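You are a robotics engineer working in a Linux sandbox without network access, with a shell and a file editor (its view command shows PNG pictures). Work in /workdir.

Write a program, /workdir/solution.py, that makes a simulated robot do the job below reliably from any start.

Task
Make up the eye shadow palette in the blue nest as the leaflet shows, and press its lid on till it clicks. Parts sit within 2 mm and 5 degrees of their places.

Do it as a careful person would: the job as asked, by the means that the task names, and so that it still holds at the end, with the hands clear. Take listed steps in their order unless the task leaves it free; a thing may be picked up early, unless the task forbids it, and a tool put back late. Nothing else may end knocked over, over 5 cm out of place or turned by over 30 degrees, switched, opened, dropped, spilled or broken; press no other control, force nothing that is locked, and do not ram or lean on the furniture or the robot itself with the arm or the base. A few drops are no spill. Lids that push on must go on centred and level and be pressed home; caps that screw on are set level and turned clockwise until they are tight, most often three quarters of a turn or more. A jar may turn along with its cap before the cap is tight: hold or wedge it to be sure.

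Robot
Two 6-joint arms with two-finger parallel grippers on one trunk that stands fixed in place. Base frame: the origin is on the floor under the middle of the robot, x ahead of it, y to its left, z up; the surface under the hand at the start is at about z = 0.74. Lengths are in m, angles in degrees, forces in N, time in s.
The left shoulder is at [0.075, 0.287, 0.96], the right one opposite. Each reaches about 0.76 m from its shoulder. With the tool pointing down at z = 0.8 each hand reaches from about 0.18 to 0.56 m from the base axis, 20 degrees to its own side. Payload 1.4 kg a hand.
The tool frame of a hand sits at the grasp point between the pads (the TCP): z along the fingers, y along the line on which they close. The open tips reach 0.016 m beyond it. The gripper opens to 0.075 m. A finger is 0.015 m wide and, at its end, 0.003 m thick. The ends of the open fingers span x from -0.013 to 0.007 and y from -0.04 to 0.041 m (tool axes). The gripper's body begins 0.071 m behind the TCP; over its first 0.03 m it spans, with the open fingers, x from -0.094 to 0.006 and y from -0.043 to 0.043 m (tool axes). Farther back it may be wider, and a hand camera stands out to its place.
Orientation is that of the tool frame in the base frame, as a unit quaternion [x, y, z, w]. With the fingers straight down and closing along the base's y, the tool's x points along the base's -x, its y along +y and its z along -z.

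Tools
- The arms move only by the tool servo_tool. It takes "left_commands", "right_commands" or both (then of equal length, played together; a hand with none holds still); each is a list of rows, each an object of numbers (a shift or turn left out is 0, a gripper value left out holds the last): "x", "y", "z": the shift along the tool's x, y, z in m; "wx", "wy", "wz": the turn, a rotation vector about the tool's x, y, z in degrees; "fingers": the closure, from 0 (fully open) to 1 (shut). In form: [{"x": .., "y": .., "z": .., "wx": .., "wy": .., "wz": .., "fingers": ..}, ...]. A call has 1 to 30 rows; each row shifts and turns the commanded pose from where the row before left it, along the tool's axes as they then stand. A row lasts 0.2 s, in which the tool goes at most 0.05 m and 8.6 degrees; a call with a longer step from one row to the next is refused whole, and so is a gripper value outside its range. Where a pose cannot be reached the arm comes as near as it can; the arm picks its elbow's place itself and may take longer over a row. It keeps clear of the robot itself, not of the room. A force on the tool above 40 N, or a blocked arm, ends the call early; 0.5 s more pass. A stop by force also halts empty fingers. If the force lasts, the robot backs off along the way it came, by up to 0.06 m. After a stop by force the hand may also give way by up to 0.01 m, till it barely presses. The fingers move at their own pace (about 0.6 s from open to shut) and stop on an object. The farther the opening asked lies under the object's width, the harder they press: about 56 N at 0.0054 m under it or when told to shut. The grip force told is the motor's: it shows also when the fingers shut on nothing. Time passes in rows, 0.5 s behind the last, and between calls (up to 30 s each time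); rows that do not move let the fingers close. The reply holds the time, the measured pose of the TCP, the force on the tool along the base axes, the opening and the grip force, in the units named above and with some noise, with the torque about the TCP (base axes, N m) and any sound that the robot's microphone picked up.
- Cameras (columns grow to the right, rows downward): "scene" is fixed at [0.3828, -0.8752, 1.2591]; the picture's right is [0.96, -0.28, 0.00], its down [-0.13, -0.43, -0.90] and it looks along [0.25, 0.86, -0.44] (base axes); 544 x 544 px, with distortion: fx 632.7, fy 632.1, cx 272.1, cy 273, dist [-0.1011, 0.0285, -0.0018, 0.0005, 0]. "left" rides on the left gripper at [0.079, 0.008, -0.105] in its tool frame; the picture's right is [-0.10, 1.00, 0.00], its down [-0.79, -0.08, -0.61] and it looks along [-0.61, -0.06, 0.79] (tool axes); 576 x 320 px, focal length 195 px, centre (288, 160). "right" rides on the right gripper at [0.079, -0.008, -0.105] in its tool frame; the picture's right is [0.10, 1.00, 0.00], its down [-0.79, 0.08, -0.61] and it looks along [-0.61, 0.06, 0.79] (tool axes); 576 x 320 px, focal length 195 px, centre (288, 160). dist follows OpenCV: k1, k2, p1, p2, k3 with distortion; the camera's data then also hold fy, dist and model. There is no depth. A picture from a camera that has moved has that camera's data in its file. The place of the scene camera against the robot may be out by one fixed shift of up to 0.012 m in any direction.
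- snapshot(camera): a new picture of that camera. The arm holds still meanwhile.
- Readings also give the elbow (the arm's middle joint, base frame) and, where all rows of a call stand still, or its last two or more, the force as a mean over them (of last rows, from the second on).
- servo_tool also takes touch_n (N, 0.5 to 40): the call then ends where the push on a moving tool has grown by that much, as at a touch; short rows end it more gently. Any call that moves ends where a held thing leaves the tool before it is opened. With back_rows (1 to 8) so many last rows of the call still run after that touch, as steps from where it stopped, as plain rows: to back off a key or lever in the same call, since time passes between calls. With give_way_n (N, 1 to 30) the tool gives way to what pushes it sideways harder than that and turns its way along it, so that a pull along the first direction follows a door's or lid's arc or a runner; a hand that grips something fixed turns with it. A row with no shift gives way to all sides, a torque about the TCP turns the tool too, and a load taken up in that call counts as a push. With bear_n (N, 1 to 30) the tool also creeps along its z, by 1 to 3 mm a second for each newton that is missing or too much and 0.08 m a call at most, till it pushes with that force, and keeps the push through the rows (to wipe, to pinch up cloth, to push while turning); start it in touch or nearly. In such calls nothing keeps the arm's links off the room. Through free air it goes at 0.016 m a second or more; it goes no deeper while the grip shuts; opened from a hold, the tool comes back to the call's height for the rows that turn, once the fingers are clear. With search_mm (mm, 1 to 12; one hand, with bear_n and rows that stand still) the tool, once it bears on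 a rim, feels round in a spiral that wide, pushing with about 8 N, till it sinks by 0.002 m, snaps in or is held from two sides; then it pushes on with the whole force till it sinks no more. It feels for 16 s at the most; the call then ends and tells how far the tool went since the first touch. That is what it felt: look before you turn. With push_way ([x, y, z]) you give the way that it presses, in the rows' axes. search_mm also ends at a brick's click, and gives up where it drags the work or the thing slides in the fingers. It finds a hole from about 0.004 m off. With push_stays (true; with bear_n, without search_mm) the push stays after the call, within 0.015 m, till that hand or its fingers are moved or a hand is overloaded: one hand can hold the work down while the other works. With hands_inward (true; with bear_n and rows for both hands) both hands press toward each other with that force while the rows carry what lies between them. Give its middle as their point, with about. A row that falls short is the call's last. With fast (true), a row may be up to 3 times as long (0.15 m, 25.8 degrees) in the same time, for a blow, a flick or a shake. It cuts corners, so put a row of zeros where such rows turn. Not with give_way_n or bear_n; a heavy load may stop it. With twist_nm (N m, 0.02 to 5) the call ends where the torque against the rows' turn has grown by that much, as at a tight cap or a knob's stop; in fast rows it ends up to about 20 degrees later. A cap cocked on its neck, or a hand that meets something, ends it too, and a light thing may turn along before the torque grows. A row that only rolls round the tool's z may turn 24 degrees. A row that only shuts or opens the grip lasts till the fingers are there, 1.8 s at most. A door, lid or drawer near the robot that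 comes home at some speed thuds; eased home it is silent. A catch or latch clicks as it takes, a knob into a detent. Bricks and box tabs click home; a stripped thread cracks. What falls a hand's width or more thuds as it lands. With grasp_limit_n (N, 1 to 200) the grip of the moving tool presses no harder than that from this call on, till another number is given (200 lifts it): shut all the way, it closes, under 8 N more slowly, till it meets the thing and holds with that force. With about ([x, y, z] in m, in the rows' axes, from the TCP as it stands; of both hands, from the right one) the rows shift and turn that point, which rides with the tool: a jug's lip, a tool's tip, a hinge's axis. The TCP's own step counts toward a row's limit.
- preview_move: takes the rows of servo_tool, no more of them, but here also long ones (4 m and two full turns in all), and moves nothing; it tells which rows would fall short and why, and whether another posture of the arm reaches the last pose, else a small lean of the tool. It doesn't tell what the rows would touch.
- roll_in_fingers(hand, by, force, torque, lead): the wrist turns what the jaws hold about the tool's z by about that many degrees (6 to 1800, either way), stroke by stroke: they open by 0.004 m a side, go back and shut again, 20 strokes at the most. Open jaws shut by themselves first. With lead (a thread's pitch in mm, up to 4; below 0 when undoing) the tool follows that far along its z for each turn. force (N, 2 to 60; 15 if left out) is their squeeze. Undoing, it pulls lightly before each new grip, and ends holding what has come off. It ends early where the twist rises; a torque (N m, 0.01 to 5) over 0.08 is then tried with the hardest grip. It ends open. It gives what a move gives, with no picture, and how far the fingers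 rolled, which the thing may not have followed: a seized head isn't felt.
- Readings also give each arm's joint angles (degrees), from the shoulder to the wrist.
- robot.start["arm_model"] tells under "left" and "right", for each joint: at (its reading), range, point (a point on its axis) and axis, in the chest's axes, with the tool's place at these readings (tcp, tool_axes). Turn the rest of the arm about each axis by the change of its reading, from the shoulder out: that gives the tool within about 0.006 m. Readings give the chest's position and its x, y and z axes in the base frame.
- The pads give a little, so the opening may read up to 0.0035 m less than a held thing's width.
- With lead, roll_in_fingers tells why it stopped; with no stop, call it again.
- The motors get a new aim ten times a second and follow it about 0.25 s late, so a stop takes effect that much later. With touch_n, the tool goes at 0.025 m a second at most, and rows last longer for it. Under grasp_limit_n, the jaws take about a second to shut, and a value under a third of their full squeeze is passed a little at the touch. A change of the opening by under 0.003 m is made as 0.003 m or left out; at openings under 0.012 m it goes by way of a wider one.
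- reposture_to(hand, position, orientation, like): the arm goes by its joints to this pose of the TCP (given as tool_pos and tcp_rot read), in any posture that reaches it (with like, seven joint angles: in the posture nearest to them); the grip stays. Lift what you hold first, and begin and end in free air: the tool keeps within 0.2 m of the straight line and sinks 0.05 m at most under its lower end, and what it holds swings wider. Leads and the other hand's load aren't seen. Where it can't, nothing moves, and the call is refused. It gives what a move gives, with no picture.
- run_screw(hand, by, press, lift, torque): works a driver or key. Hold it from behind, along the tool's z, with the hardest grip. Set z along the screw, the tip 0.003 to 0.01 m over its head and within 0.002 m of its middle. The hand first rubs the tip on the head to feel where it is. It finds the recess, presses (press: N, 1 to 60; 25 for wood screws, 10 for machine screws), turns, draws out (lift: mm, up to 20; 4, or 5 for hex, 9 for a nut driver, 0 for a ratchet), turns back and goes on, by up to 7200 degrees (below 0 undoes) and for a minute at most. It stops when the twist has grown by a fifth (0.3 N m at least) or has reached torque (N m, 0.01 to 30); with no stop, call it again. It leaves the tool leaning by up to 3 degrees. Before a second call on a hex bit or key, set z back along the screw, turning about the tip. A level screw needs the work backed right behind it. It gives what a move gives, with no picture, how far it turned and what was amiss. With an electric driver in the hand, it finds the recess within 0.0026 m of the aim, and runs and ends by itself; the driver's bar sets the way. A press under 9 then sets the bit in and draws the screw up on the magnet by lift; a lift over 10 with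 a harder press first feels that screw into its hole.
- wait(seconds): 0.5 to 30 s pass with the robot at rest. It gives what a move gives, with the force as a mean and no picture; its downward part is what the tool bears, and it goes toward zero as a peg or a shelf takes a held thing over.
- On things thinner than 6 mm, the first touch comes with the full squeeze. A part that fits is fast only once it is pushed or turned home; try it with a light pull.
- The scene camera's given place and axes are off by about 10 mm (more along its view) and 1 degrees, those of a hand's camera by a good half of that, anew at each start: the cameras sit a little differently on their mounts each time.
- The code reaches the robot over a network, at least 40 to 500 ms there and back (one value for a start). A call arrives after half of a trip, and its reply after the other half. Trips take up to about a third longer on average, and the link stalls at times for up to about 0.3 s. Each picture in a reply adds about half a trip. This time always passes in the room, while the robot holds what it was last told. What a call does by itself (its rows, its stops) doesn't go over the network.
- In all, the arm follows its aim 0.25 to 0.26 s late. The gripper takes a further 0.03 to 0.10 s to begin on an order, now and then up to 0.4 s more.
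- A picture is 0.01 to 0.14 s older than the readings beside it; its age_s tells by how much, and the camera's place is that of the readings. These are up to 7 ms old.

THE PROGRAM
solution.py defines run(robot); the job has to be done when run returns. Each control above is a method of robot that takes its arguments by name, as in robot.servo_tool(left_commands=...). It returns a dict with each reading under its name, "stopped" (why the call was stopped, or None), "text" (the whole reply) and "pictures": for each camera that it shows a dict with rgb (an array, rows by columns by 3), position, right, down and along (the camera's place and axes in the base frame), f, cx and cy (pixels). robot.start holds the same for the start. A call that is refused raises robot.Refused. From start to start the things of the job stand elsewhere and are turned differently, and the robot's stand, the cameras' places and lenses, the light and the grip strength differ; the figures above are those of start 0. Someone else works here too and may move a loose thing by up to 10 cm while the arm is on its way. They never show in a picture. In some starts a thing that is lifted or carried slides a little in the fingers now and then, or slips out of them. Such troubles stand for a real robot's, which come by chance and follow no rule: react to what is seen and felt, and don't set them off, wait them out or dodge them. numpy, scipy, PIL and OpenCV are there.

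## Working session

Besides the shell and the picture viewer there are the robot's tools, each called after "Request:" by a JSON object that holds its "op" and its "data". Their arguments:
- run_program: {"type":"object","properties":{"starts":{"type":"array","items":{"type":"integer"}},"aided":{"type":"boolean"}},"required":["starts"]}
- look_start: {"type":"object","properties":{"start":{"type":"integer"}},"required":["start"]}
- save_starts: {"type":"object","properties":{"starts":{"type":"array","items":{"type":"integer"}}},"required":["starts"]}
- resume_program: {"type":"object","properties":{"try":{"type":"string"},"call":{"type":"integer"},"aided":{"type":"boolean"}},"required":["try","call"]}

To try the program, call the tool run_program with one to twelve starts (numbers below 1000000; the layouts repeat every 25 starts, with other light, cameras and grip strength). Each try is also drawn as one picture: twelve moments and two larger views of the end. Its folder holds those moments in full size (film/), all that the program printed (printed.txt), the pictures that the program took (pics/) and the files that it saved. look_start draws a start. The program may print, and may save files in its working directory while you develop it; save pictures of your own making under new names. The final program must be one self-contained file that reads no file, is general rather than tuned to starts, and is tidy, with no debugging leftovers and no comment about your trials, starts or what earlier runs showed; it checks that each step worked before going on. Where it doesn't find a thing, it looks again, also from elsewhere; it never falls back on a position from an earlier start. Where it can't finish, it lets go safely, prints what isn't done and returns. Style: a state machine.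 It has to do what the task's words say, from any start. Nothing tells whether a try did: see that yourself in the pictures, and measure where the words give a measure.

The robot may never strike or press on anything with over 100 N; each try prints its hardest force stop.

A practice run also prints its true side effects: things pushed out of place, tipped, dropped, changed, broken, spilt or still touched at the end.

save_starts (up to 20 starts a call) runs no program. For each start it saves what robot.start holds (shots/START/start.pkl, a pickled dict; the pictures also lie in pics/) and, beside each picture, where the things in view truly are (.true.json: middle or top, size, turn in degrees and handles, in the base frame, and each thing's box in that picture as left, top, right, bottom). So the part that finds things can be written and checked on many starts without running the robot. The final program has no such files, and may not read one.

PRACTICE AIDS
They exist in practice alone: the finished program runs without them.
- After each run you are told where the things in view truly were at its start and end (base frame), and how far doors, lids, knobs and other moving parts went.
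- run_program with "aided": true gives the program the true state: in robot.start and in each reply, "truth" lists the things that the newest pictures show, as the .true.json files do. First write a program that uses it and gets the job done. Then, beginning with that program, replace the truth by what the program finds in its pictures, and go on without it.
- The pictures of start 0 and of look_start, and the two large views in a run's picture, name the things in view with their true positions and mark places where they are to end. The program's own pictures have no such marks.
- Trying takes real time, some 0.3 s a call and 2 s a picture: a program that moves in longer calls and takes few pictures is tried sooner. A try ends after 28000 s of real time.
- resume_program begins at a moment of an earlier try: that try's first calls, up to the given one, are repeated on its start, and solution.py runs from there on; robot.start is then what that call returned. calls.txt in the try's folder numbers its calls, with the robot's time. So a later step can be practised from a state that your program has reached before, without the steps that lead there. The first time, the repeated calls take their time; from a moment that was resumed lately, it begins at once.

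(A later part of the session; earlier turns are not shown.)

```bash
cd /workdir && cat src/d_models.py src/e_world.py src/f_arm.py
```

```text
# ---------------------------------------------------------------- what the things look like
# Every thing's frame sits in the middle of its top, with x along its length and z up.
# A model gives the edges that show from a place of the eye in that frame.

BRIGHT, BLUISH, MAROON = np.array([[1 / 3, 1 / 3, 1 / 3, 0], [-1, 0, 1, 0], [0, 0, 0, 1]])
SHADES = {"cream": (237, 221, 198), "pink": (229, 155, 169), "gold": (230, 172, 74),
          "brown": (149, 96, 69), "purple": (127, 88, 169), "green": (108, 172, 122)}
COLOURS = {**SHADES, "applicator": (230, 194, 173)}
COLUMNS = {shade: 26.0 * (k - 2.5) for k, shade in enumerate(SHADES)}
POCKET_Y, STRIP_Y, WELL_Y, GROOVE_Y = 7.9, -38.7, 6.95, -15.65


def outline(corners, weights):
    """Edges round a polygon whose corners run anticlockwise; weights rise toward its inside."""
    return [(corners[k - 1], corners[k], weights) for k in range(len(corners))]


def faces_eye(a, b, eye):
    return (b[1] - a[1]) * (eye[0] - a[0]) - (b[0] - a[0]) * (eye[1] - a[1]) > 0


def far_edges(corners, eye, weights):
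    return [e for e in outline(corners, weights) if not faces_eye(e[0], e[1], eye)]


def near_edges(corners, eye, weights):
    return [e for e in outline(corners, weights) if faces_eye(e[0], e[1], eye)]


def nest_model(eye):
    edges = far_edges(rectangle(220, 110), eye, BLUISH / 30) + near_edges(rectangle(220, 110), eye, BRIGHT / 14)
    edges += near_edges(rectangle(220, 110, z=-14.5), eye, BLUISH / 20)
    edges += far_edges(rectangle(171.7, 57.7, y=POCKET_Y), eye, -BRIGHT / 14)
    edges += outline(rectangle(162.8, 21.45, y=STRIP_Y), np.array([0.6, 0.4, 0, 0]) / 40)
    for shade, x in COLUMNS.items():
        step = np.r_[np.array(SHADES[shade]) - 243.0, 0]
        edges += outline(rectangle(20.8, 15.85, x, STRIP_Y), 3.5 * step / (step @ step))
    return edges


def case_model(eye):
    edges = far_edges(rectangle(169.8, 55.7), eye, -BRIGHT / 25)
    if norm(eye) > 240:
        return edges + near_edges(rectangle(169.8, 55.7, z=-8.9), eye, -BRIGHT / 25) + far_edges(rectangle(164.2, 50.1), eye, -BRIGHT / 12)
    return edges + outline(rectangle(164.2, 50.1), -BRIGHT / 12) + near_edges(rectangle(169.2, 55.1), eye, MAROON / 7)


def insert_model(eye):
    edges = outline(rectangle(162.55, 48.65), BRIGHT / 25)
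    for recess in [(22.4, 27.3, x, WELL_Y) for x in COLUMNS.values()] + [(92.1, 9.5, 0, GROOVE_Y)]:
        edges += far_edges(rectangle(*recess), eye, -BRIGHT / 20)
    return edges


def lid_model(eye):
    return outline(rectangle(170, 55.8), -BLUISH / 30) + outline(rectangle(163.1, 48.9), BLUISH / 30)


def pan_model(shade):
    brightness = np.mean(SHADES[shade])
    tint = np.r_[np.array(SHADES[shade]) - brightness, 0]
    bleed = (brightness - 150) / 80
    top = rectangle(19.8 + bleed, 24.8 + bleed)
    weights = tint / norm(tint) * min(4.5 / norm(tint), 0.09)
    return lambda eye: far_edges(top, eye, weights) + near_edges(top - (0, 0, 0.35), eye, weights)


def applicator_model(eye):
    edges = []
    for x0, x1, width, weights in ((-29.1, 29.1, 7.0, -BRIGHT / 25), (30, 41.3, 7.6, -BLUISH / 25), (-41.3, -30, 7.6, -BLUISH / 25)):
        for a, b in (((x0, -width / 2), (x1, -width / 2)), ((x1, width / 2), (x0, width / 2))):
            z = -4.85 if faces_eye(a, b, eye) else -0.8
            edges.append(((*a, z), (*b, z), weights))
    for end in (1, -1):
        z = -4.1 if end * eye[0] > 44.35 else -0.7
        edges.append(((end * 44.35, -end * 2.6, z), (end * 44.35, end * 2.6, z), -BLUISH / 25))
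        edges.append(((end * 29.1, end * 3, -0.3), (end * 29.1, -end * 3, -0.3), -BLUISH / 25))
    return edges


def ramp(value, zero, one):
    return np.clip((value - zero) / (one - zero), 0, 1)


def warmth(rgb):
    return (rgb[..., 0] - rgb[..., 2]) / (rgb[..., 0] + rgb[..., 2] + 20)


def like_sponge(rgb):
    return ramp(warmth(rgb), 0.02, 0.09) * ramp(rgb.mean(-1), 90, 140)


def hue_chroma_level(rgb):
    x, y = rgb[..., 0] - (rgb[..., 1] + rgb[..., 2]) / 2, 0.866 * (rgb[..., 1] - rgb[..., 2])
    return np.degrees(np.arctan2(y, x)), np.log(np.hypot(x, y) + 1), np.log(np.abs(rgb.mean(-1)) + 1)


def likeness_to(shade):
    def likeness(rgb):
        hue, chroma, level = (a - b for a, b in zip(hue_chroma_level(rgb), hue_chroma_level(np.array(SHADES[shade], float))))
        return np.exp(-0.5 * ((wrap(hue) / (15 if shade == "cream" else 10)) ** 2 + (chroma / 0.35) ** 2 + (level / 0.45) ** 2))
    return likeness


class Kind:
    """A kind of thing: its looks, where it is laid out, where it belongs and how it is taken.

    likeness tells from 0 to 1 how much a colour is like the thing's; stand is the height of its top as it is
    laid out; seat is its pose on its host, sink how deep it goes into the host, and bite how far the
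    fingertips reach below its top. A thin part shifted by border rests on the rim beside its seat.
    """

    def __init__(self, size, model, likeness, stand, host=None, seat=None, sink=0.0, bite=0.0, reversible=True):
        self.length, self.width, self.height = size
        self.model, self.likeness, self.stand = model, likeness, stand
        self.host, self.seat, self.sink, self.bite = host, seat, sink, bite
        self.turns = (0, 180) if reversible else (0,)
        self.corners = block(*size)
        self.small, self.thin = self.length < 30, self.height < 8
        self.border = (0, 15.5 if self.small else -6.3 if self.thin else 0, 0)


KINDS = {
    "nest": Kind((220, 110, 16), nest_model, lambda rgb: ramp(warmth(rgb), -0.15, -0.26), 756, reversible=False),
    "case": Kind((170, 56, 10), case_model, lambda rgb: ramp(rgb.mean(-1), 110, 60), 762, "nest", shift(0, POCKET_Y, 6), 4, 5.3),
    "insert": Kind((162.6, 48.6, 10), insert_model, lambda rgb: ramp(rgb.mean(-1), 165, 225), 762, "case", shift(z=4.2), 5.8, 5.3, False),
    **{shade: Kind((21, 26, 7), pan_model(shade), likeness_to(shade), 760, "insert", shift(x, WELL_Y, 3.5), 3.5, 4.0)
       for shade, x in COLUMNS.items()},
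    "applicator": Kind((89, 7, 7), applicator_model, lambda rgb: ramp(rgb.mean(-1), 120, 70), 759.7, "insert", shift(0, GROOVE_Y, 3.5), 3.5, 4.8),
    "lid": Kind((170, 56, 10.7), lid_model, lambda rgb: ramp(warmth(rgb), 0.06, 0.22), 762.7, "case", shift(z=10.7), 4.2, 5.5),
}
PARTS = list(KINDS)[1:]
APPLICATOR_MARKS = [(KINDS["applicator"].likeness, 54, 7, 0), (like_sponge, 11, 7, 37), (like_sponge, 11, 7, -37)]
TABLE, TRAY_FLOOR, PALETTE_TOP = 740.0, 744.0, 769.0

# The hand: its camera, and the outline of a finger by which the camera's true place is found.
MOUNTS = {"left": shift(79.4, 7.9, -104.7) @ rz(95.61) @ rx(-37.74),
          "right": shift(79.4, -7.9, -104.7) @ rz(84.39) @ rx(-37.74)}
FINGER_BACK = np.array([(5.1, 2.66, 15.3), (5.3, 4.38, 5.0), (5.1, 6.65, -7.1), (5.6, 7.54, -13.15), (5.5, 14.29, -29.0), (5.6, 21.78, -47.0)])
FINGER_FACE = np.array([(3.0, 0.2, 15.1), (-6.3, 0.3, 15.3), (-10.95, 0.2, 9.1), (-18.0, 0.2, 1.25), (-32.0, 1.14, -14.15), (-44.0, 1.9, -27.65)])
TIP = shift(z=15.8)
WIDEST = 75.0


def fingers_model(opening):
    edges = []
    for side in (1, -1):
        back, face = (p * (1, side, 1) + (0, side * opening / 2, 0) for p in (FINGER_BACK, FINGER_FACE))
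        edges += [(a, b, side * BRIGHT / 25) for a, b in zip(back, back[1:])]
        edges += [(a, b, -side * BRIGHT / 25) for a, b in zip(face, face[1:])]
    return lambda eye: edges


def gripper_shapes(opening):
    """Convex pieces of the fingers and the gripper's body, in the tool's frame."""
    tip = [(5, 0, 16), (5, 2.7, 16), (-6.5, 0, 16), (5.5, 7.6, -13), (5, 0, -13), (-31, 0, -13)]
    root = [(5.5, 7.6, -13), (5, 0, -13), (-31, 0, -13), (5.5, 23, -49), (5.5, 27, -62), (5, 0, -62), (-70, 2, -58)]
    shapes = [np.array(piece) * (1, side, 1) + (0, side * opening / 2, 0) for side in (1, -1) for piece in (tip, root)]
    return shapes + [block(100, opening + 56, 40, x=-44, z=-68)]

# ---------------------------------------------------------------- where everything is

JOINT_ERROR = spread(1.5, 1.5, 2.0, 2.5, 2.5, 3.5)
POSTURE_ERROR = spread(1.3, 1.3, 1.3, 0.3, 0.3, 0.3)
SLACK = spread(0.25, 0.25, 0.25, 0.08, 0.08, 0.08)


def along_ray(T, sigma):
    """A spread, in the frame T of a thing before the camera, along the line of sight."""
    ray = np.r_[T[:3, :3].T @ T[:3, 3] / norm(T[:3, 3]), 0, 0, 0]
    return sigma ** 2 * np.outer(ray, ray)


def evidence(kind, found):
    """What a fit tells, allowing for a small thing's outline being a poor guide to its distance and tilt."""
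    if kind.small:
        doubt = along_ray(found.T, 4 * (norm(found.T[:3, 3]) / 140) ** 2) + spread(0.2, 0.2, 0.2, 6, 6, 1)
    elif kind.thin:
        doubt = along_ray(found.T, 1.5) + spread(0.2, 0.3, 0.2, 20, 1, 0.5)
    else:
        doubt = along_ray(found.T, 0.4) + spread(0.1, 0.1, 0.1, 0.05, 0.05, 0.05)
    soften = np.linalg.inv(np.eye(6) + found.information @ doubt)
    return soften @ found.information, soften @ found.pull


class World:
    """A Kalman filter over the errors of the arms' readings and the poses of the things.

    An arm has an offset in each joint, and a further error of its tool that changes with its posture.
    A thing that lies in the nest is kept in the nest's frame, any other in the base frame.
    """

    def __init__(self):
        keys = [(side, what) for side in SIDE for what in ("joints", "tool")] + list(KINDS)
        self.slot = {key: slice(6 * k, 6 * k + 6) for k, key in enumerate(keys)}
        self.cov = np.zeros((6 * len(keys),) * 2)
        self.errors = {key: np.zeros(6) for key in keys[:4]}
        self.poses, self.nested = {}, set()
        for side in SIDE:
            self.loosen((side, "joints"), JOINT_ERROR)
            self.loosen((side, "tool"), POSTURE_ERROR)

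    def tool(self, side, q):
        return forward(side, q + self.errors[side, "joints"]) @ from_vector(self.errors[side, "tool"])

    def joints(self, side, tool):
        """The readings at which the tool truly has this pose."""
        offsets = self.errors[side, "joints"]
        return joints_for(side, tool @ inv(from_vector(self.errors[side, "tool"])), JOINT_LOW[2] + offsets[2]) - offsets

    def knows(self, name):
        return name in self.poses and (name not in self.nested or "nest" in self.poses)

    def pose(self, name):
        return self.poses["nest"] @ self.poses[name] if name in self.nested else self.poses[name]

    def seat(self, name):
        return self.pose(KINDS[name].host) @ KINDS[name].seat

    def over_nest(self, name, T):
        """Whether the part, at this pose, would be over some of the nest."""
        outlines = carry(T, KINDS[name].corners), carry(self.poses["nest"], KINDS["nest"].corners)
        return overlap(*(corners[:4] for corners in outlines))

    def spread_of(self, name):
        return self.cov[self.slot[name], self.slot[name]]

    def loosen(self, key, cov, keep=1.0):
        slot = self.slot[key]
        self.cov[slot] *= keep
        self.cov[:, slot] *= keep
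        self.cov[slot, slot] += cov

    def put(self, name, T, cov, nested=False):
        self.forget(name)
        self.loosen(name, cov)
        self.poses[name] = inv(self.poses["nest"]) @ T if nested else T
        if nested:
            self.nested.add(name)

    def forget(self, name):
        self.loosen(name, 0, keep=0)
        self.poses.pop(name, None)
        self.nested.discard(name)

    def arm_moved(self, side, degrees):
        keep = np.exp(-degrees / 60)
        self.errors[side, "tool"] *= keep
        self.loosen((side, "tool"), (1 - keep ** 2) * POSTURE_ERROR + min(degrees, 1) * SLACK, keep)

    def sensitivity(self, side, q, name):
        """How the thing's pose, as that hand sees it, changes with the filter's state."""
        H = np.zeros((6, len(self.cov)))
        H[:, self.slot[name]] = np.eye(6)
        if name in self.nested:
            H[:, self.slot["nest"]] = transfer(self.poses[name])
        by_tool = -transfer(inv(self.tool(side, q)) @ self.pose(name))
        H[:, self.slot[side, "tool"]] = by_tool
        H[:, self.slot[side, "joints"]] = by_tool @ jacobian(side, q + self.errors[side, "joints"])
        return H

    def update(self, H, information, pull):
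        gain = self.cov @ H.T @ np.linalg.inv(np.eye(6) + information @ H @ self.cov @ H.T)
        change = gain @ pull
        self.cov -= gain @ information @ H @ self.cov
        self.cov = (self.cov + self.cov.T) / 2
        for key in self.errors:
            self.errors[key] += change[self.slot[key]]
        for name in self.poses:
            self.poses[name] = self.poses[name] @ from_vector(change[self.slot[name]])

    def pin(self, name, T, cov):
        """Takes it as known that the thing lies at T, within the spread cov."""
        H = np.zeros((6, len(self.cov)))
        H[:, self.slot[name]] = np.eye(6)
        information = np.linalg.inv(cov)
        self.update(H, information, information @ gap(self.pose(name), T))

    def off_seat(self, name, T):
        """A pose of the part in the frame of its seat, whichever way round it may go in."""
        return min((inv(self.seat(name)) @ T @ rz(turn) for turn in KINDS[name].turns), key=lambda off: abs(yaw_of(off)))

# ---------------------------------------------------------------- moving an arm

SIDESTEP = np.array([0.3, 0, 0, 0, 0.6, 0.6])
RUN_UP, OVERTRAVEL = 16.0, 9.0
TRAVEL_HEIGHT = 797.0


class Stuck(Exception):
    """The job cannot go on."""


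class Arm:
    """Moves one hand to true poses, and takes its pictures."""

    def __init__(self, robot, world, side):
        self.robot, self.world, self.side = robot, world, side
        self.mount, self.balance = MOUNTS[side], np.ones(3)
        self.q = self.reply = self.opening = self.load = None
        self.calibrated = self.clicked = False
        self.read(robot.start)
        self.anchor()

    @property
    def tool(self):
        return self.world.tool(self.side, self.q)

    @property
    def aim(self):
        """The pose last asked for."""
        return self.world.tool(self.side, self.command - self.lag)

    @property
    def camera(self):
        return self.tool @ self.mount

    def lowest_tip(self, tool):
        return carry(tool @ TIP, rectangle(11.5, self.opening + 3, x=-0.7))[:, 2].min()

    def is_at(self, target, slack):
        """Whether the fingertips are where this pose has them, within slack: along their width, across it and in height."""
        wanted, reached = target @ TIP, self.tool @ TIP
        return bool((np.abs([*gap(wanted, reached)[:2], reached[2, 3] - wanted[2, 3]]) < slack).all())

    def read(self, reply):
        turn = Rotation.from_quat(reply[self.side + "_tcp_rot"]).as_matrix()
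        q = joints_for(self.side, pose(1000 * np.array(reply[self.side + "_tool_pos"]), turn))
        if self.q is not None:
            self.world.arm_moved(self.side, norm(q - self.q))
        self.q, self.reply, self.opening = q, reply, 1000 * reply[self.side + "_gripper_width"]
        self.clicked |= bool(re.search(r"heard:.*(snap|click)", reply.get("text", "")))

    def anchor(self):
        """Takes the commanded pose to be where the arm stands."""
        self.command, self.lag, self.descents = self.q, np.zeros(6), 0

    def send(self, rows, **options):
        """Plays rows; tells whether all of them ran."""
        for k in range(0, len(rows), 30):
            self.read(self.robot.servo_tool(**{self.side + "_commands": rows[k:k + 30]}, **options))
            if self.reply["stopped"] or "out of reach" in self.reply["text"]:
                self.anchor()
                return False
        return True

    def rows_to(self, q, step):
        """The rows that take the commanded pose to these joint angles, plus the arm's lag."""
        command = np.clip(np.clip(q, JOINT_LOW, JOINT_HIGH) + self.lag, JOINT_LOW - 1, JOINT_HIGH + 1)
        for count in itertools.count(1):
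            poses = [forward(self.side, c) for c in np.linspace(self.command, command, count + 1)]
            moves = [gap(A, B) for A, B in zip(poses, poses[1:])]
            if all(norm(move[:3]) <= step and norm(move[3:]) <= 7.5 for move in moves):
                break
        self.command = command
        return [dict(zip(("x", "y", "z", "wx", "wy", "wz"), (move * (0.001, 0.001, 0.001, 1, 1, 1)).tolist())) for move in moves]

    def follow(self, path, step=30.0, opening=None):
        """Goes through joint angles, at so many mm a row, and comes to rest."""
        rows = [row for q, size in zip(path, np.broadcast_to(step, len(path))) for row in self.rows_to(q, size)]
        if opening is not None:
            rows[0]["fingers"] = 1 - min(opening / WIDEST, 1)
        return self.send(rows + [{}, {}])

    def joints(self, target):
        return self.world.joints(self.side, target)

    def go(self, *targets, step=8.0, opening=None):
        """Short, straight moves."""
        return self.follow([self.joints(T) for T in targets], step, opening)

    def lower(self, target):
        """Comes down to a pose in free air with every joint turning the same way each time, and learns the lag."""
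        goal = np.clip(self.joints(target), JOINT_LOW, JOINT_HIGH)
        if self.follow([self.joints(shift(z=RUN_UP) @ target) + SIDESTEP, self.joints(shift(z=6) @ target), goal], (8, 4, 3)):
            self.descents = self.descents + 1 if self.is_at(target, 5) else 1
            self.lag = self.lag + max(0.9 / self.descents, 0.4) * np.clip(goal - self.q, -4, 4)

    def land(self, contact, overtravel=OVERTRAVEL):
        """Comes down in the same way onto something, and bears on it lightly."""
        above, near, beyond = (self.joints(shift(z=z) @ contact) for z in (RUN_UP, 4, -overtravel))
        return self.follow([above + SIDESTEP, near, beyond], (8, 4, 2.5))

    def lift(self, start, height):
        """Rises straight up from a pose, and at last also a little inward, where the arm has reach to spare."""
        inward = (shoulder(self.side) - start[:3, 3])[:2]
        end = shift(*6 * inward / norm(inward), height) @ start
        return self.go(shift(z=height / 2) @ start, end) or self.go(end)

    def press_till_click(self):
        """Presses along the fingers, harder until there is a click, and draws back."""
        for force in (14, 22, 30, 30):
            if self.clicked or not self.send([{}] * 14, bear_n=force):
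                break
        pressed = self.tool[2, 3]
        for _ in range(5):
            if self.tool[2, 3] < pressed + 20:
                self.send([{"z": -0.005}] * 6 + [{}, {}])
        self.anchor()

    def travel(self, target, step=30.0, opening=None):
        """Goes up to a safe height, across, and down to the target."""
        def raised(T):
            return shift(z=max(0.0, TRAVEL_HEIGHT - (T @ TIP)[2, 3])) @ T

        move, self.descents = gap(self.tool, target), 0
        if norm((target - self.tool)[:2, 3]) < 15 and norm(move[3:]) < 8:
            return self.go(target, step=15, opening=opening)
        up, over, end = (np.clip(self.joints(T), JOINT_LOW, JOINT_HIGH) for T in (raised(self.tool), raised(target), target))
        path = [up, up] if norm(up - self.q) > 0.3 else []
        path += sweep(self.side, up, over) + ([over, end] if norm(end - over) > 0.3 else [])
        return self.follow(path, step, opening)

    def set_fingers(self, opening):
        rows = [{"fingers": 1 - min(opening / WIDEST, 1)}, {}]
        return self.send(rows) or self.send(rows)

    def grips(self, span):
        """Whether the shut fingers are held apart by something of about this width."""
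        self.read(self.robot.wait(seconds=0.5))
        return span - 3 < self.opening < span + 3 and self.reply[self.side + "_grasp_force"] > 4

    def look(self):
        view = View(self.robot.snapshot(camera=self.side)["pictures"][self.side], self.balance)
        view.hidden = view.cover([carry(inv(self.mount), shape) for shape in gripper_shapes(self.opening)])
        return view

    def calibrate(self, view):
        """Finds the camera's place from the fingers' outline and its colour cast from the table."""
        guess = inv(MOUNTS[self.side])
        found = fit(view, fingers_model(self.opening), guess, moved_spread(spread(4, 4, 7, 0.4, 0.4, 0.4), guess), 0 * view.hidden)
        if not found.good(0.8, 60):
            return False
        self.mount = inv(found.T)
        colours, shown = from_above(view, self.camera, TABLE, view.hidden)
        plain = colours[shown & (np.abs(warmth(colours)) < 0.15)]
        table = np.median(plain[plain.sum(1) >= np.median(plain.sum(1))], axis=0)
        self.balance, self.calibrated = self.balance * 195 / table, True
        return True
```

```bash
cd /workdir && cat src/g_find.py src/h_plan.py src/i_sight.py; cat dev/tail.py
```

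```text
# ---------------------------------------------------------------- finding things on the table

CELL = 2.0
AREA_X, AREA_Y = np.arange(170, 700, CELL), np.arange(-540, 560, CELL)


def from_above(view, camera, z, mask):
    """The picture laid out on the level z over the working area, and which cells it shows."""
    points = carry(inv(camera), np.stack(np.broadcast_arrays(AREA_X[:, None], AREA_Y[None, :], z), -1))
    uv = view.project(points)
    near = (points[..., 2] > 40) & (np.linalg.norm(points, axis=-1) < max(2.0 * (camera[2, 3] - z), 300))
    return view.colours(uv), view.shows(uv, mask) & near


def stencil(name, yaw, length, width, middle):
    """Weights that sum a likeness over a part of the thing's shape, less that over its surroundings."""
    reach = int((np.hypot(length, width) / 2 + abs(middle)) / CELL) + 6
    x, y = CELL * np.mgrid[-reach:reach + 1, -reach:reach + 1]
    c, s = np.cos(np.radians(yaw)), np.sin(np.radians(yaw))
    beyond = np.maximum(np.abs(c * x + s * y - middle) - length / 2, np.abs(c * y - s * x) - width / 2)
    if name == "lid":
        inside, outside = np.abs(beyond + 2) < 4, (beyond < -9) | ((beyond > 5) & (beyond < 10))
    else:
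        rim = 4 if name == "case" else 0
        inside, outside = (beyond <= 0) * (1 + rim * (beyond > -7)), (beyond > 2) & (beyond < 9)
    return (inside / inside.sum() - outside / outside.sum()).astype(np.float32)


def candidates(view, camera, name, mask, count=3):
    """Scores and poses (base frame) of the places that look like the thing, the likeliest first."""
    kind = KINDS[name]
    colours, shown = from_above(view, camera, kind.stand, mask)
    marks = APPLICATOR_MARKS if name == "applicator" else [(kind.likeness, kind.length, kind.width, 0)]
    yaws, scores = np.arange(0, 180, 10.0 if kind.small else 5.0), 1.0
    for likeness, *shape in marks:
        like = (likeness(colours) * shown).astype(np.float32)
        scores = np.minimum(scores, [cv2.filter2D(like, -1, stencil(name, yaw, *shape), borderType=cv2.BORDER_CONSTANT) for yaw in yaws])
    best, places = scores.max(0), []
    while len(places) < count and best.max() > 0.1:
        i, j = np.unravel_index(best.argmax(), best.shape)
        places.append((float(best[i, j]), flat(AREA_X[i], AREA_Y[j], kind.stand, yaws[scores[:, i, j].argmax()])))
        best[max(i - 15, 0):i + 16, max(j - 15, 0):j + 16] = 0
    return places


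def colour_at(view, T, points):
    return np.median(view.colours(view.project(carry(T, points))[None])[0], axis=0)


def shade_of(colour):
    shade = max(SHADES, key=lambda shade: likeness_to(shade)(colour))
    return shade if likeness_to(shade)(colour) > 0.02 else None


def has_colours(view, T, name, mask):
    """Whether a pan, the applicator or the nest's colour strip shows its own colours at this pose."""
    if name in SHADES:
        return shade_of(colour_at(view, T, np.vstack([rectangle(12, 15), rectangle(5, 6)]))) == name
    if name == "applicator":
        tips = [colour_at(view, T, rectangle(6, 2, x, z=-1)) for x in (-36, 36)]
        return all(0.07 < warmth(tip) < 0.3 and tip.mean() > 120 for tip in tips)
    if name == "nest":
        swatches = {shade: rectangle(10, 6, x, STRIP_Y) for shade, x in COLUMNS.items()}
        matches = [shade_of(colour_at(view.expecting(SHADES[shade]), T, points)) == shade for shade, points in swatches.items()
                   if view.shows(view.project(carry(T, points)), mask).all()]
        return 2 * sum(matches) >= len(matches)
    return True


def best_fit(view, name, guess, cov, mask):
    """Fits a thing; one with a row of like marks is also tried one mark farther to each side."""
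    slips = (0, -26, 26) if name in ("nest", "insert") and cov[0, 0] > 5 ** 2 else (0,)
    fits = [fit(view, KINDS[name].model, guess, cov, mask, shift(slip)) for slip in slips]
    return max(fits, key=lambda found: found.share * found.count)


def in_frame(view, T, name):
    corners = carry(T, KINDS[name].corners[:4])
    return bool(view.shows(view.project(corners), 0 * view.hidden, -4).all())


def leaning(view, camera, name, mask, place):
    """The pose near this place that fits best if the thing leans on something with one of its edges."""
    kind = KINDS[name]
    tilts = [tilt(np.degrees(np.arcsin(rise / extent))) for tilt, extent in ((rx, kind.width), (ry, kind.length))
             for rise in (-16, -7, 7, 16) if extent > 20]
    turns = range(0, 180, 45) if kind.small else (0,) if len(kind.turns) > 1 else (0, 180)
    cov = spread(2, 2, 1, 10, 10, 12) if kind.small else spread(6, 3, 1, 4, 4, 3)
    guesses = (inv(camera) @ place @ rz(turn) @ tilt for turn in turns for tilt in tilts)
    fits = (fit(view, kind.model, guess, cov + along_ray(guess, 7), mask) for guess in guesses)
    return camera @ max(fits, key=lambda found: found.share - np.sort(slopes_of(camera @ found.T)) @ (1 / 60, 1 / 400)).T


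def confirm(view, camera, name, mask, place):
    """The guesses and fits by which the picture shows the whole thing near this place."""
    kind = KINDS[name]
    for turn in (0, 90) if kind.small else (0,) if len(kind.turns) > 1 else (0, 180):
        guess = inv(camera) @ place @ rz(turn)
        cov = spread(2, 2, 1, 3, 3, 8) if kind.small else spread(7, 3, 1, 3, 3, 3)
        found = best_fit(view, name, guess, cov + along_ray(guess, 8 if kind.small else 12), mask)
        if found.good(0.82 if kind.small or name == "insert" else 0.72, 14 if kind.small else 30):
            whole = len(Trace(view, kind.model, found.T, 0 * mask).uv)
            if found.count > 0.5 * whole and in_frame(view, found.T, name) and has_colours(view, found.T, name, mask):
                yield guess, found

# ---------------------------------------------------------------- choosing grips and viewpoints


def strain(arm, tool, least=4.0):
    """A cost for working at this tool pose: nothing with room in all joints, endless with less than the least."""
    room = trunk_gap(tool) / 2
    for up in (25, 0):
        if room >= least:
            room = min(room, leeway(arm.joints(shift(z=up) @ tool)))
    return np.inf if room < least else max(0.0, 18 - room) ** 2 / 10


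Grip = collections.namedtuple("Grip", "cost tool span across cant key")


def make_grip(kind, heading, lean, cant, back):
    """A way to hold a part: what speaks against it, and the tool's pose in the part's frame.

    The tool leans about the line on which the fingers close and cants across it. A long part is
    held somewhat back from its middle, so that the hand's camera sees both of its ends.
    """
    across = heading % 180 == 0
    span = kind.width if across else kind.length
    depth = max(kind.bite, 3.2 + span / 2 * abs(np.sin(np.radians(cant)))) - 5.5 * abs(np.sin(np.radians(lean)))
    tool = rz(heading) @ shift(-back, 0, -depth) @ DOWN @ rx(cant) @ ry(-lean) @ inv(TIP)
    cost = lean ** 2 / 50 + abs(cant) * 2 + cant ** 2 / 4 + 3 * (not across) + max(back - 14, 0) / 3
    return Grip(cost, tool, span, across, cant, (heading, lean, cant, back))


@functools.lru_cache(None)
def grips_for(name):
    kind = KINDS[name]
    headings = (0, 90, 180, 270) if kind.small else (0, 180)
    steepest = 18 if name == "lid" else 6 if kind.length > 100 else 0
    backs = (14, 22, 30) if kind.length > 100 else (0,)
    grips = itertools.product(headings, (0, -8, 8, 16, 22, 28, 34), range(-steepest, steepest + 1, 2), backs)
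    return [make_grip(kind, *grip) for grip in grips]


Plan = collections.namedtuple("Plan", "cost arm grip goal")
NO_PLAN = Plan(np.inf, None, None, None)


def by_cost(plans):
    return sorted((plan for plan in plans if plan.cost < np.inf), key=lambda plan: plan.cost)


def holds(arms, name, poses):
    """The ways in which the part can be held at one of these poses, the cheapest first."""
    ways = itertools.product(arms, grips_for(name), poses)
    return by_cost(Plan(grip.cost + strain(arm, T @ grip.tool), arm, grip, T) for arm, grip, T in ways)


def best_carry(picks, goals, limit=np.inf):
    """The cheapest of the picks whose grip also reaches one of the goals."""
    best = NO_PLAN
    for pick, goal in itertools.product(picks, goals):
        if pick.cost >= min(best.cost, limit):
            break
        cost = pick.cost + strain(pick.arm, goal @ pick.grip.tool)
        if cost < best.cost:
            best = pick._replace(cost=cost, goal=goal)
    return best


def best_detour(picks, placings, spots):
    """The cheapest way to carry a part by way of one of the spots, where it is taken anew; not near the trunk, if it can."""
    best = NO_PLAN
    for spot in spots if picks and placings else ():
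        first = best_carry(picks[:30], [spot], best.cost - placings[0].cost)
        second = best_carry(placings[:30], [spot], best.cost - first.cost) if first.arm else NO_PLAN
        cost = first.cost + second.cost + max(376 - spot[0, 3], 0) / 16
        if cost < best.cost:
            best = first._replace(cost=cost)
    return best


def vantage(arm, points, nearest, anew=False):
    """The cost and the tool pose for seeing the points clear of the fingers and their load; anew, from another side."""
    best, heading = (np.inf, None), yaw_of(arm.tool @ DOWN)
    aim = np.array([0.55, -0.33, 0.77] if arm.load and not arm.load.kind.small else [0, -0.37, 0.93])
    for distance, turn, lean in itertools.product(nearest * np.array([1, 1.25, 1.55]), range(-180, 180, 20), (0, -12, 12, 24, 36)):
        tool = rz(heading + turn) @ DOWN @ ry(-lean)
        tool[:3, 3] = points.mean(0) - carry(tool @ arm.mount, distance * aim)
        if max(abs(tool[1, 3]), abs((tool @ arm.mount)[1, 3])) > 440 or (tool @ TIP)[2, 3] < TRAVEL_HEIGHT:
            continue
        x, y, z = carry(inv(tool @ arm.mount), points).T
        outside = np.maximum(np.abs(y / z + 0.45) - 0.32, 0) + np.maximum(np.abs(x / z) - 1.3, 0)
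        turning = max(0, 120 - abs(turn)) / 3 if anew else turn ** 2 / 3000
        cost = strain(arm, tool) + 25 * outside.sum() + 18 * distance / nearest + turning + lean ** 2 / 100
        if cost < best[0]:
            best = (cost, tool)
    return best

# ---------------------------------------------------------------- keeping track of things by sight

NEW_GRIP = spread(2.5, 0.3, 0.2, 0.7, 1.0, 1.0)
SAME_GRIP = spread(2.0, 0.15, 0.2, 0.4, 0.7, 0.25)


class Load:
    """A part in the fingers, with its pose T in the tool's frame."""

    def __init__(self, name, T):
        self.name, self.kind = name, KINDS[name]
        self.T = self.prior = T
        self.doubt = NEW_GRIP

    def agrees(self, found):
        """A pan shows two edges between the fingers, of which one may be lost against what lies behind it."""
        return found.good(0.45 if self.kind.small else 0.6, 7)

    def sighting(self, view, mount, doubt):
        """The fit of the part in the picture, and the pose that follows from it within this doubt."""
        guess, cov = inv(mount) @ self.prior, moved_spread(doubt, rz(90 * (abs(self.T[1, 0]) > 0.7)))
        found = fit(view, self.kind.model, guess, 2 * cov + spread(*[0.5] * 6) + along_ray(guess, 4 * self.kind.small))
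        TRACE(view, "held", self.name, guess, found)
        if not self.agrees(found):
            return found, self.T
        information, pull = evidence(self.kind, found)
        return found, self.prior @ from_vector(np.linalg.solve(np.linalg.inv(cov) + information, pull))

    def refresh(self, view, mount):
        """Refines the pose from the hand's picture; tells whether the part shows in the fingers."""
        view = view.expecting(COLOURS.get(self.name))
        found, self.T = self.sighting(view, mount, self.doubt if self.kind.thin else NEW_GRIP + spread(0, 0.5, 1, 3, 1, 0))
        if found.share < 0.75:
            slipped, T = self.sighting(view, mount, spread(3, 0.5, 4, 3, self.kind.length / 20, 2))
            if slipped.good(max(0.7, found.share + (0.45 if self.kind.thin else 0.25)), 7):
                found, self.T, self.prior = slipped, T, T
        if self.doubt is NEW_GRIP or not self.kind.thin:
            self.prior, self.doubt = self.T, SAME_GRIP
        return self.agrees(found)

    def move_along_ray(self, tool, mount, drop):
        """Shifts the pose along the camera's line of sight, by as much as lowers it by drop."""
        ray = self.T[:3, 3] - mount[:3, 3]
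        self.T = self.prior = shift(*ray * drop / -(tool[2, :3] @ ray)) @ self.T


class Sight:
    """Feeds the hands' pictures into the world's filter."""

    def __init__(self, world):
        self.world, self.levelled = world, set()

    def mask_for(self, arm, view, name, through_lid=True):
        """What hides the thing from this hand, or could be taken for it."""
        world, eye = self.world, inv(arm.camera)
        top = world.pose(name)[2, 3] if world.knows(name) else np.inf
        opaque = PARTS[:-1] if through_lid else PARTS
        higher = [other for other in opaque if world.knows(other) and world.pose(other)[2, 3] > top + 2]
        shapes = [carry(eye @ world.pose(other), KINDS[other].corners) for other in higher]
        if name in SHADES and world.knows("nest"):
            shapes.append(carry(eye @ world.pose("nest"), rectangle(44, 32, COLUMNS[name], STRIP_Y)))
        if arm.load and arm.load.name in opaque:
            shapes.append(carry(inv(arm.mount) @ arm.load.T, arm.load.kind.corners))
        return view.cover([shape for shape in shapes if shape[:, 2].min() > 10], 1)

    def track(self, arm, view, name):
        """Refines a known thing's pose from the picture; tells whether it showed there."""
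        world, kind = self.world, KINDS[name]
        guess = inv(arm.camera) @ world.pose(name)
        if guess[2, 3] < 30 or norm(guess[:3, 3]) > 380:
            return False
        view, H = view.expecting(COLOURS.get(name)), world.sensitivity(arm.side, arm.q, name)
        cov = 2 * H @ world.cov @ H.T + spread(0.7, 0.7, 0.7, 0.4, 0.4, 0.5) + along_ray(guess, 4 * kind.small)
        found = best_fit(view, name, guess, cov, self.mask_for(arm, view, name))
        TRACE(view, name, name, guess, found)
        if not found.good(0.55 if kind.small else 0.65, 10 if kind.length < 100 else 30):
            return False
        if name == "nest" and not has_colours(view, found.T, name, self.mask_for(arm, view, name, through_lid=False)):
            return False
        world.update(H, *evidence(kind, found))
        self.settle(name)
        return True

    def settle(self, name):
        """Once a thing's height is well known, pins it to the stand or the floor that it evidently lies on."""
        world, kind = self.world, KINDS[name]
        T, sigmas = world.pose(name), np.sqrt(np.diag(world.spread_of(name)))
        if name in self.levelled or name in world.nested or sigmas[2] > 2.6 or tilt_of(T) > min(1 + 3 * norm(sigmas[3:5]), 5):
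            return
        if name != "nest" and (not world.knows("nest") or world.over_nest(name, T)):
            return
        for z, sigma in ((kind.stand, 0.2), (TABLE + 1.5 + kind.height, 1.5)):
            if abs(T[2, 3] - z) < 4.5:
                world.pin(name, flat(T[0, 3], T[1, 3], z, yaw_of(T)), spread(100, 100, sigma, 0.1, 0.1, 100))
                self.levelled.add(name)
                return

    def felt_floor(self, arm, name):
        """Takes it as known that the fingertips rest on the floor beside the thing, if that can be."""
        world, kind = self.world, KINDS[name]
        above = world.pose(name)[2, 3] - arm.lowest_tip(arm.tool)
        error = min((kind.stand - TRAY_FLOOR - above, kind.height - above), key=abs)
        print("  felt", round(above, 1), round(error, 1))  # DEV
        if abs(error) > 6:
            return False
        information = np.diag([0, 0, 0.15 ** -2, 0, 0, 0])
        world.update(world.sensitivity(arm.side, arm.q, name), information, information @ (0, 0, error, 0, 0, 0))
        return True

    def lose(self, name):
        self.world.forget(name)
        self.levelled.discard(name)

    def discover(self, arm, view, name, close=False):
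        """Looks for an unknown thing all over the picture; gives the places that deserve a closer look.

        From close by, a part is also found where it lies on the nest or does not lie flat.
        """
        world, view, mask = self.world, view.expecting(COLOURS.get(name)), self.mask_for(arm, view, name)
        if name != "nest" and not world.knows("nest"):
            return []
        places = candidates(view, arm.camera, name, mask)
        sightings = []
        for k, (score, place) in enumerate(places):
            ray = (arm.camera - place)[:3, 3]
            raised = shift(*ray * (PALETTE_TOP - place[2, 3]) / ray[2]) @ place
            on_nest = name != "nest" and world.over_nest(name, raised)
            places[k] = score, raised if on_nest else place
            if close or not on_nest:
                sightings += confirm(view, arm.camera, name, mask, places[k][1])
        if not sightings and close and name != "nest":
            poses = (leaning(view, arm.camera, name, mask, place) for _, place in places if norm((place - arm.camera)[:3, 3]) < 230)
            sightings = [sighting for place in poses for sighting in confirm(view, arm.camera, name, mask, place)]
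        if not sightings:
            return [place for score, place in places if score > max(0.15, 0.5 * places[0][0])]
        guess, found = max(sightings, key=lambda sighting: sighting[1].share)
        doubt = spread(50, 50, 0.1, 0.05, 0.05, 30) if name == "nest" else spread(50, 50, 7, 4, 4, 30)
        world.put(name, arm.camera @ guess, doubt)
        world.update(world.sensitivity(arm.side, arm.q, name), *evidence(KINDS[name], found))
        TRACE(view, name, name, guess, found)
        return []

    def observe(self, arm, names=KINDS):
        """Takes a picture and refines the known things in it; gives the picture and the things that showed."""
        view = arm.look()
        seen = {arm.load.name} if arm.load and arm.load.refresh(view, arm.mount) else set()
        return view, seen | {name for name in names if self.world.knows(name) and self.track(arm, view, name)}

# ---- dev tail
import pickle as _pk, traceback as _tb
np.set_printoptions(precision=1, suppress=True, linewidth=170)
_LOG = []
import builtins as _bi
_OUT = open('dev.txt', 'w')
def print(*a):
    _bi.print(*a, file=_OUT, flush=True)
    if not str(a[0]).startswith((' ', '[')): _bi.print(*[str(x)[-300:] for x in a])
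_look = Arm.look
def _l(self):
    v = _look(self); _LOG.append(dict(side=self.side, rgb=np.clip(v.rgb, 0, 255).astype('u1'), hidden=v.hidden, cam=self.camera, mount=self.mount, q=self.q, opening=self.opening, fits=[], state=_STATE[0], truth=_TRUTH[0], call=_N[0])); return v
Arm.look = _l
_STATE = ['']; _TRUTH = [None]; _N = [0]
def TRACE(view, name, kind, guess, found):
    _LOG[-1]['fits'].append((name, kind, guess, found.T, found.share, found.count, found.cov))
class _R:
    def __init__(s, r): s._r = r; s.start = r.start; s.Refused = r.Refused
    def __getattr__(s, n):
        def f(**k):
            o = getattr(s._r, n)(**k); _N[0] += 1
            if n == 'snapshot': _TRUTH[0] = [t for t in o.get('truth', []) if 'palette' in t['name'] or 'shadow' in t['name']]
            if o.get('stopped'): print('   STOP', _N[0], o['stopped'])
            for line in o.get('text', '').split('\n'):
                if 'sound' in line.lower() or 'heard' in line.lower() or 'short' in line: print('   SOUND', _N[0], line[:300])
            return o
        return f
def _wrap(name):
    fn = getattr(Job, name)
    def g(self, *a):
        _STATE[0] = name + ' ' + str(self.wanted if name == 'search' else self.part); print('[%s c%d p%d]' % (_STATE[0], _N[0], len(_LOG))); return fn(self, *a)
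    setattr(Job, name, g)
for _n in list(Job.__dict__):
    if _n in STATES_: _wrap(_n)
_MOVES = []
_send = Arm.send
def _s(self, rows, **o):
    c, l = self.command.copy(), self.lag.copy(); r = _send(self, rows, **o)
    _MOVES.append((self.side, _N[0], _STATE[0], c, l, self.q.copy(), r, sys._getframe(2).f_code.co_name, self.reply[self.side + '_force'])); return r
Arm.send = _s
import sys
_run = run
def run(robot):
    try: _run(_R(robot))
    except Exception: print(_tb.format_exc())
    _pk.dump(_LOG, open('log.pkl', 'wb')); _pk.dump(_MOVES, open('moves.pkl', 'wb'))
```

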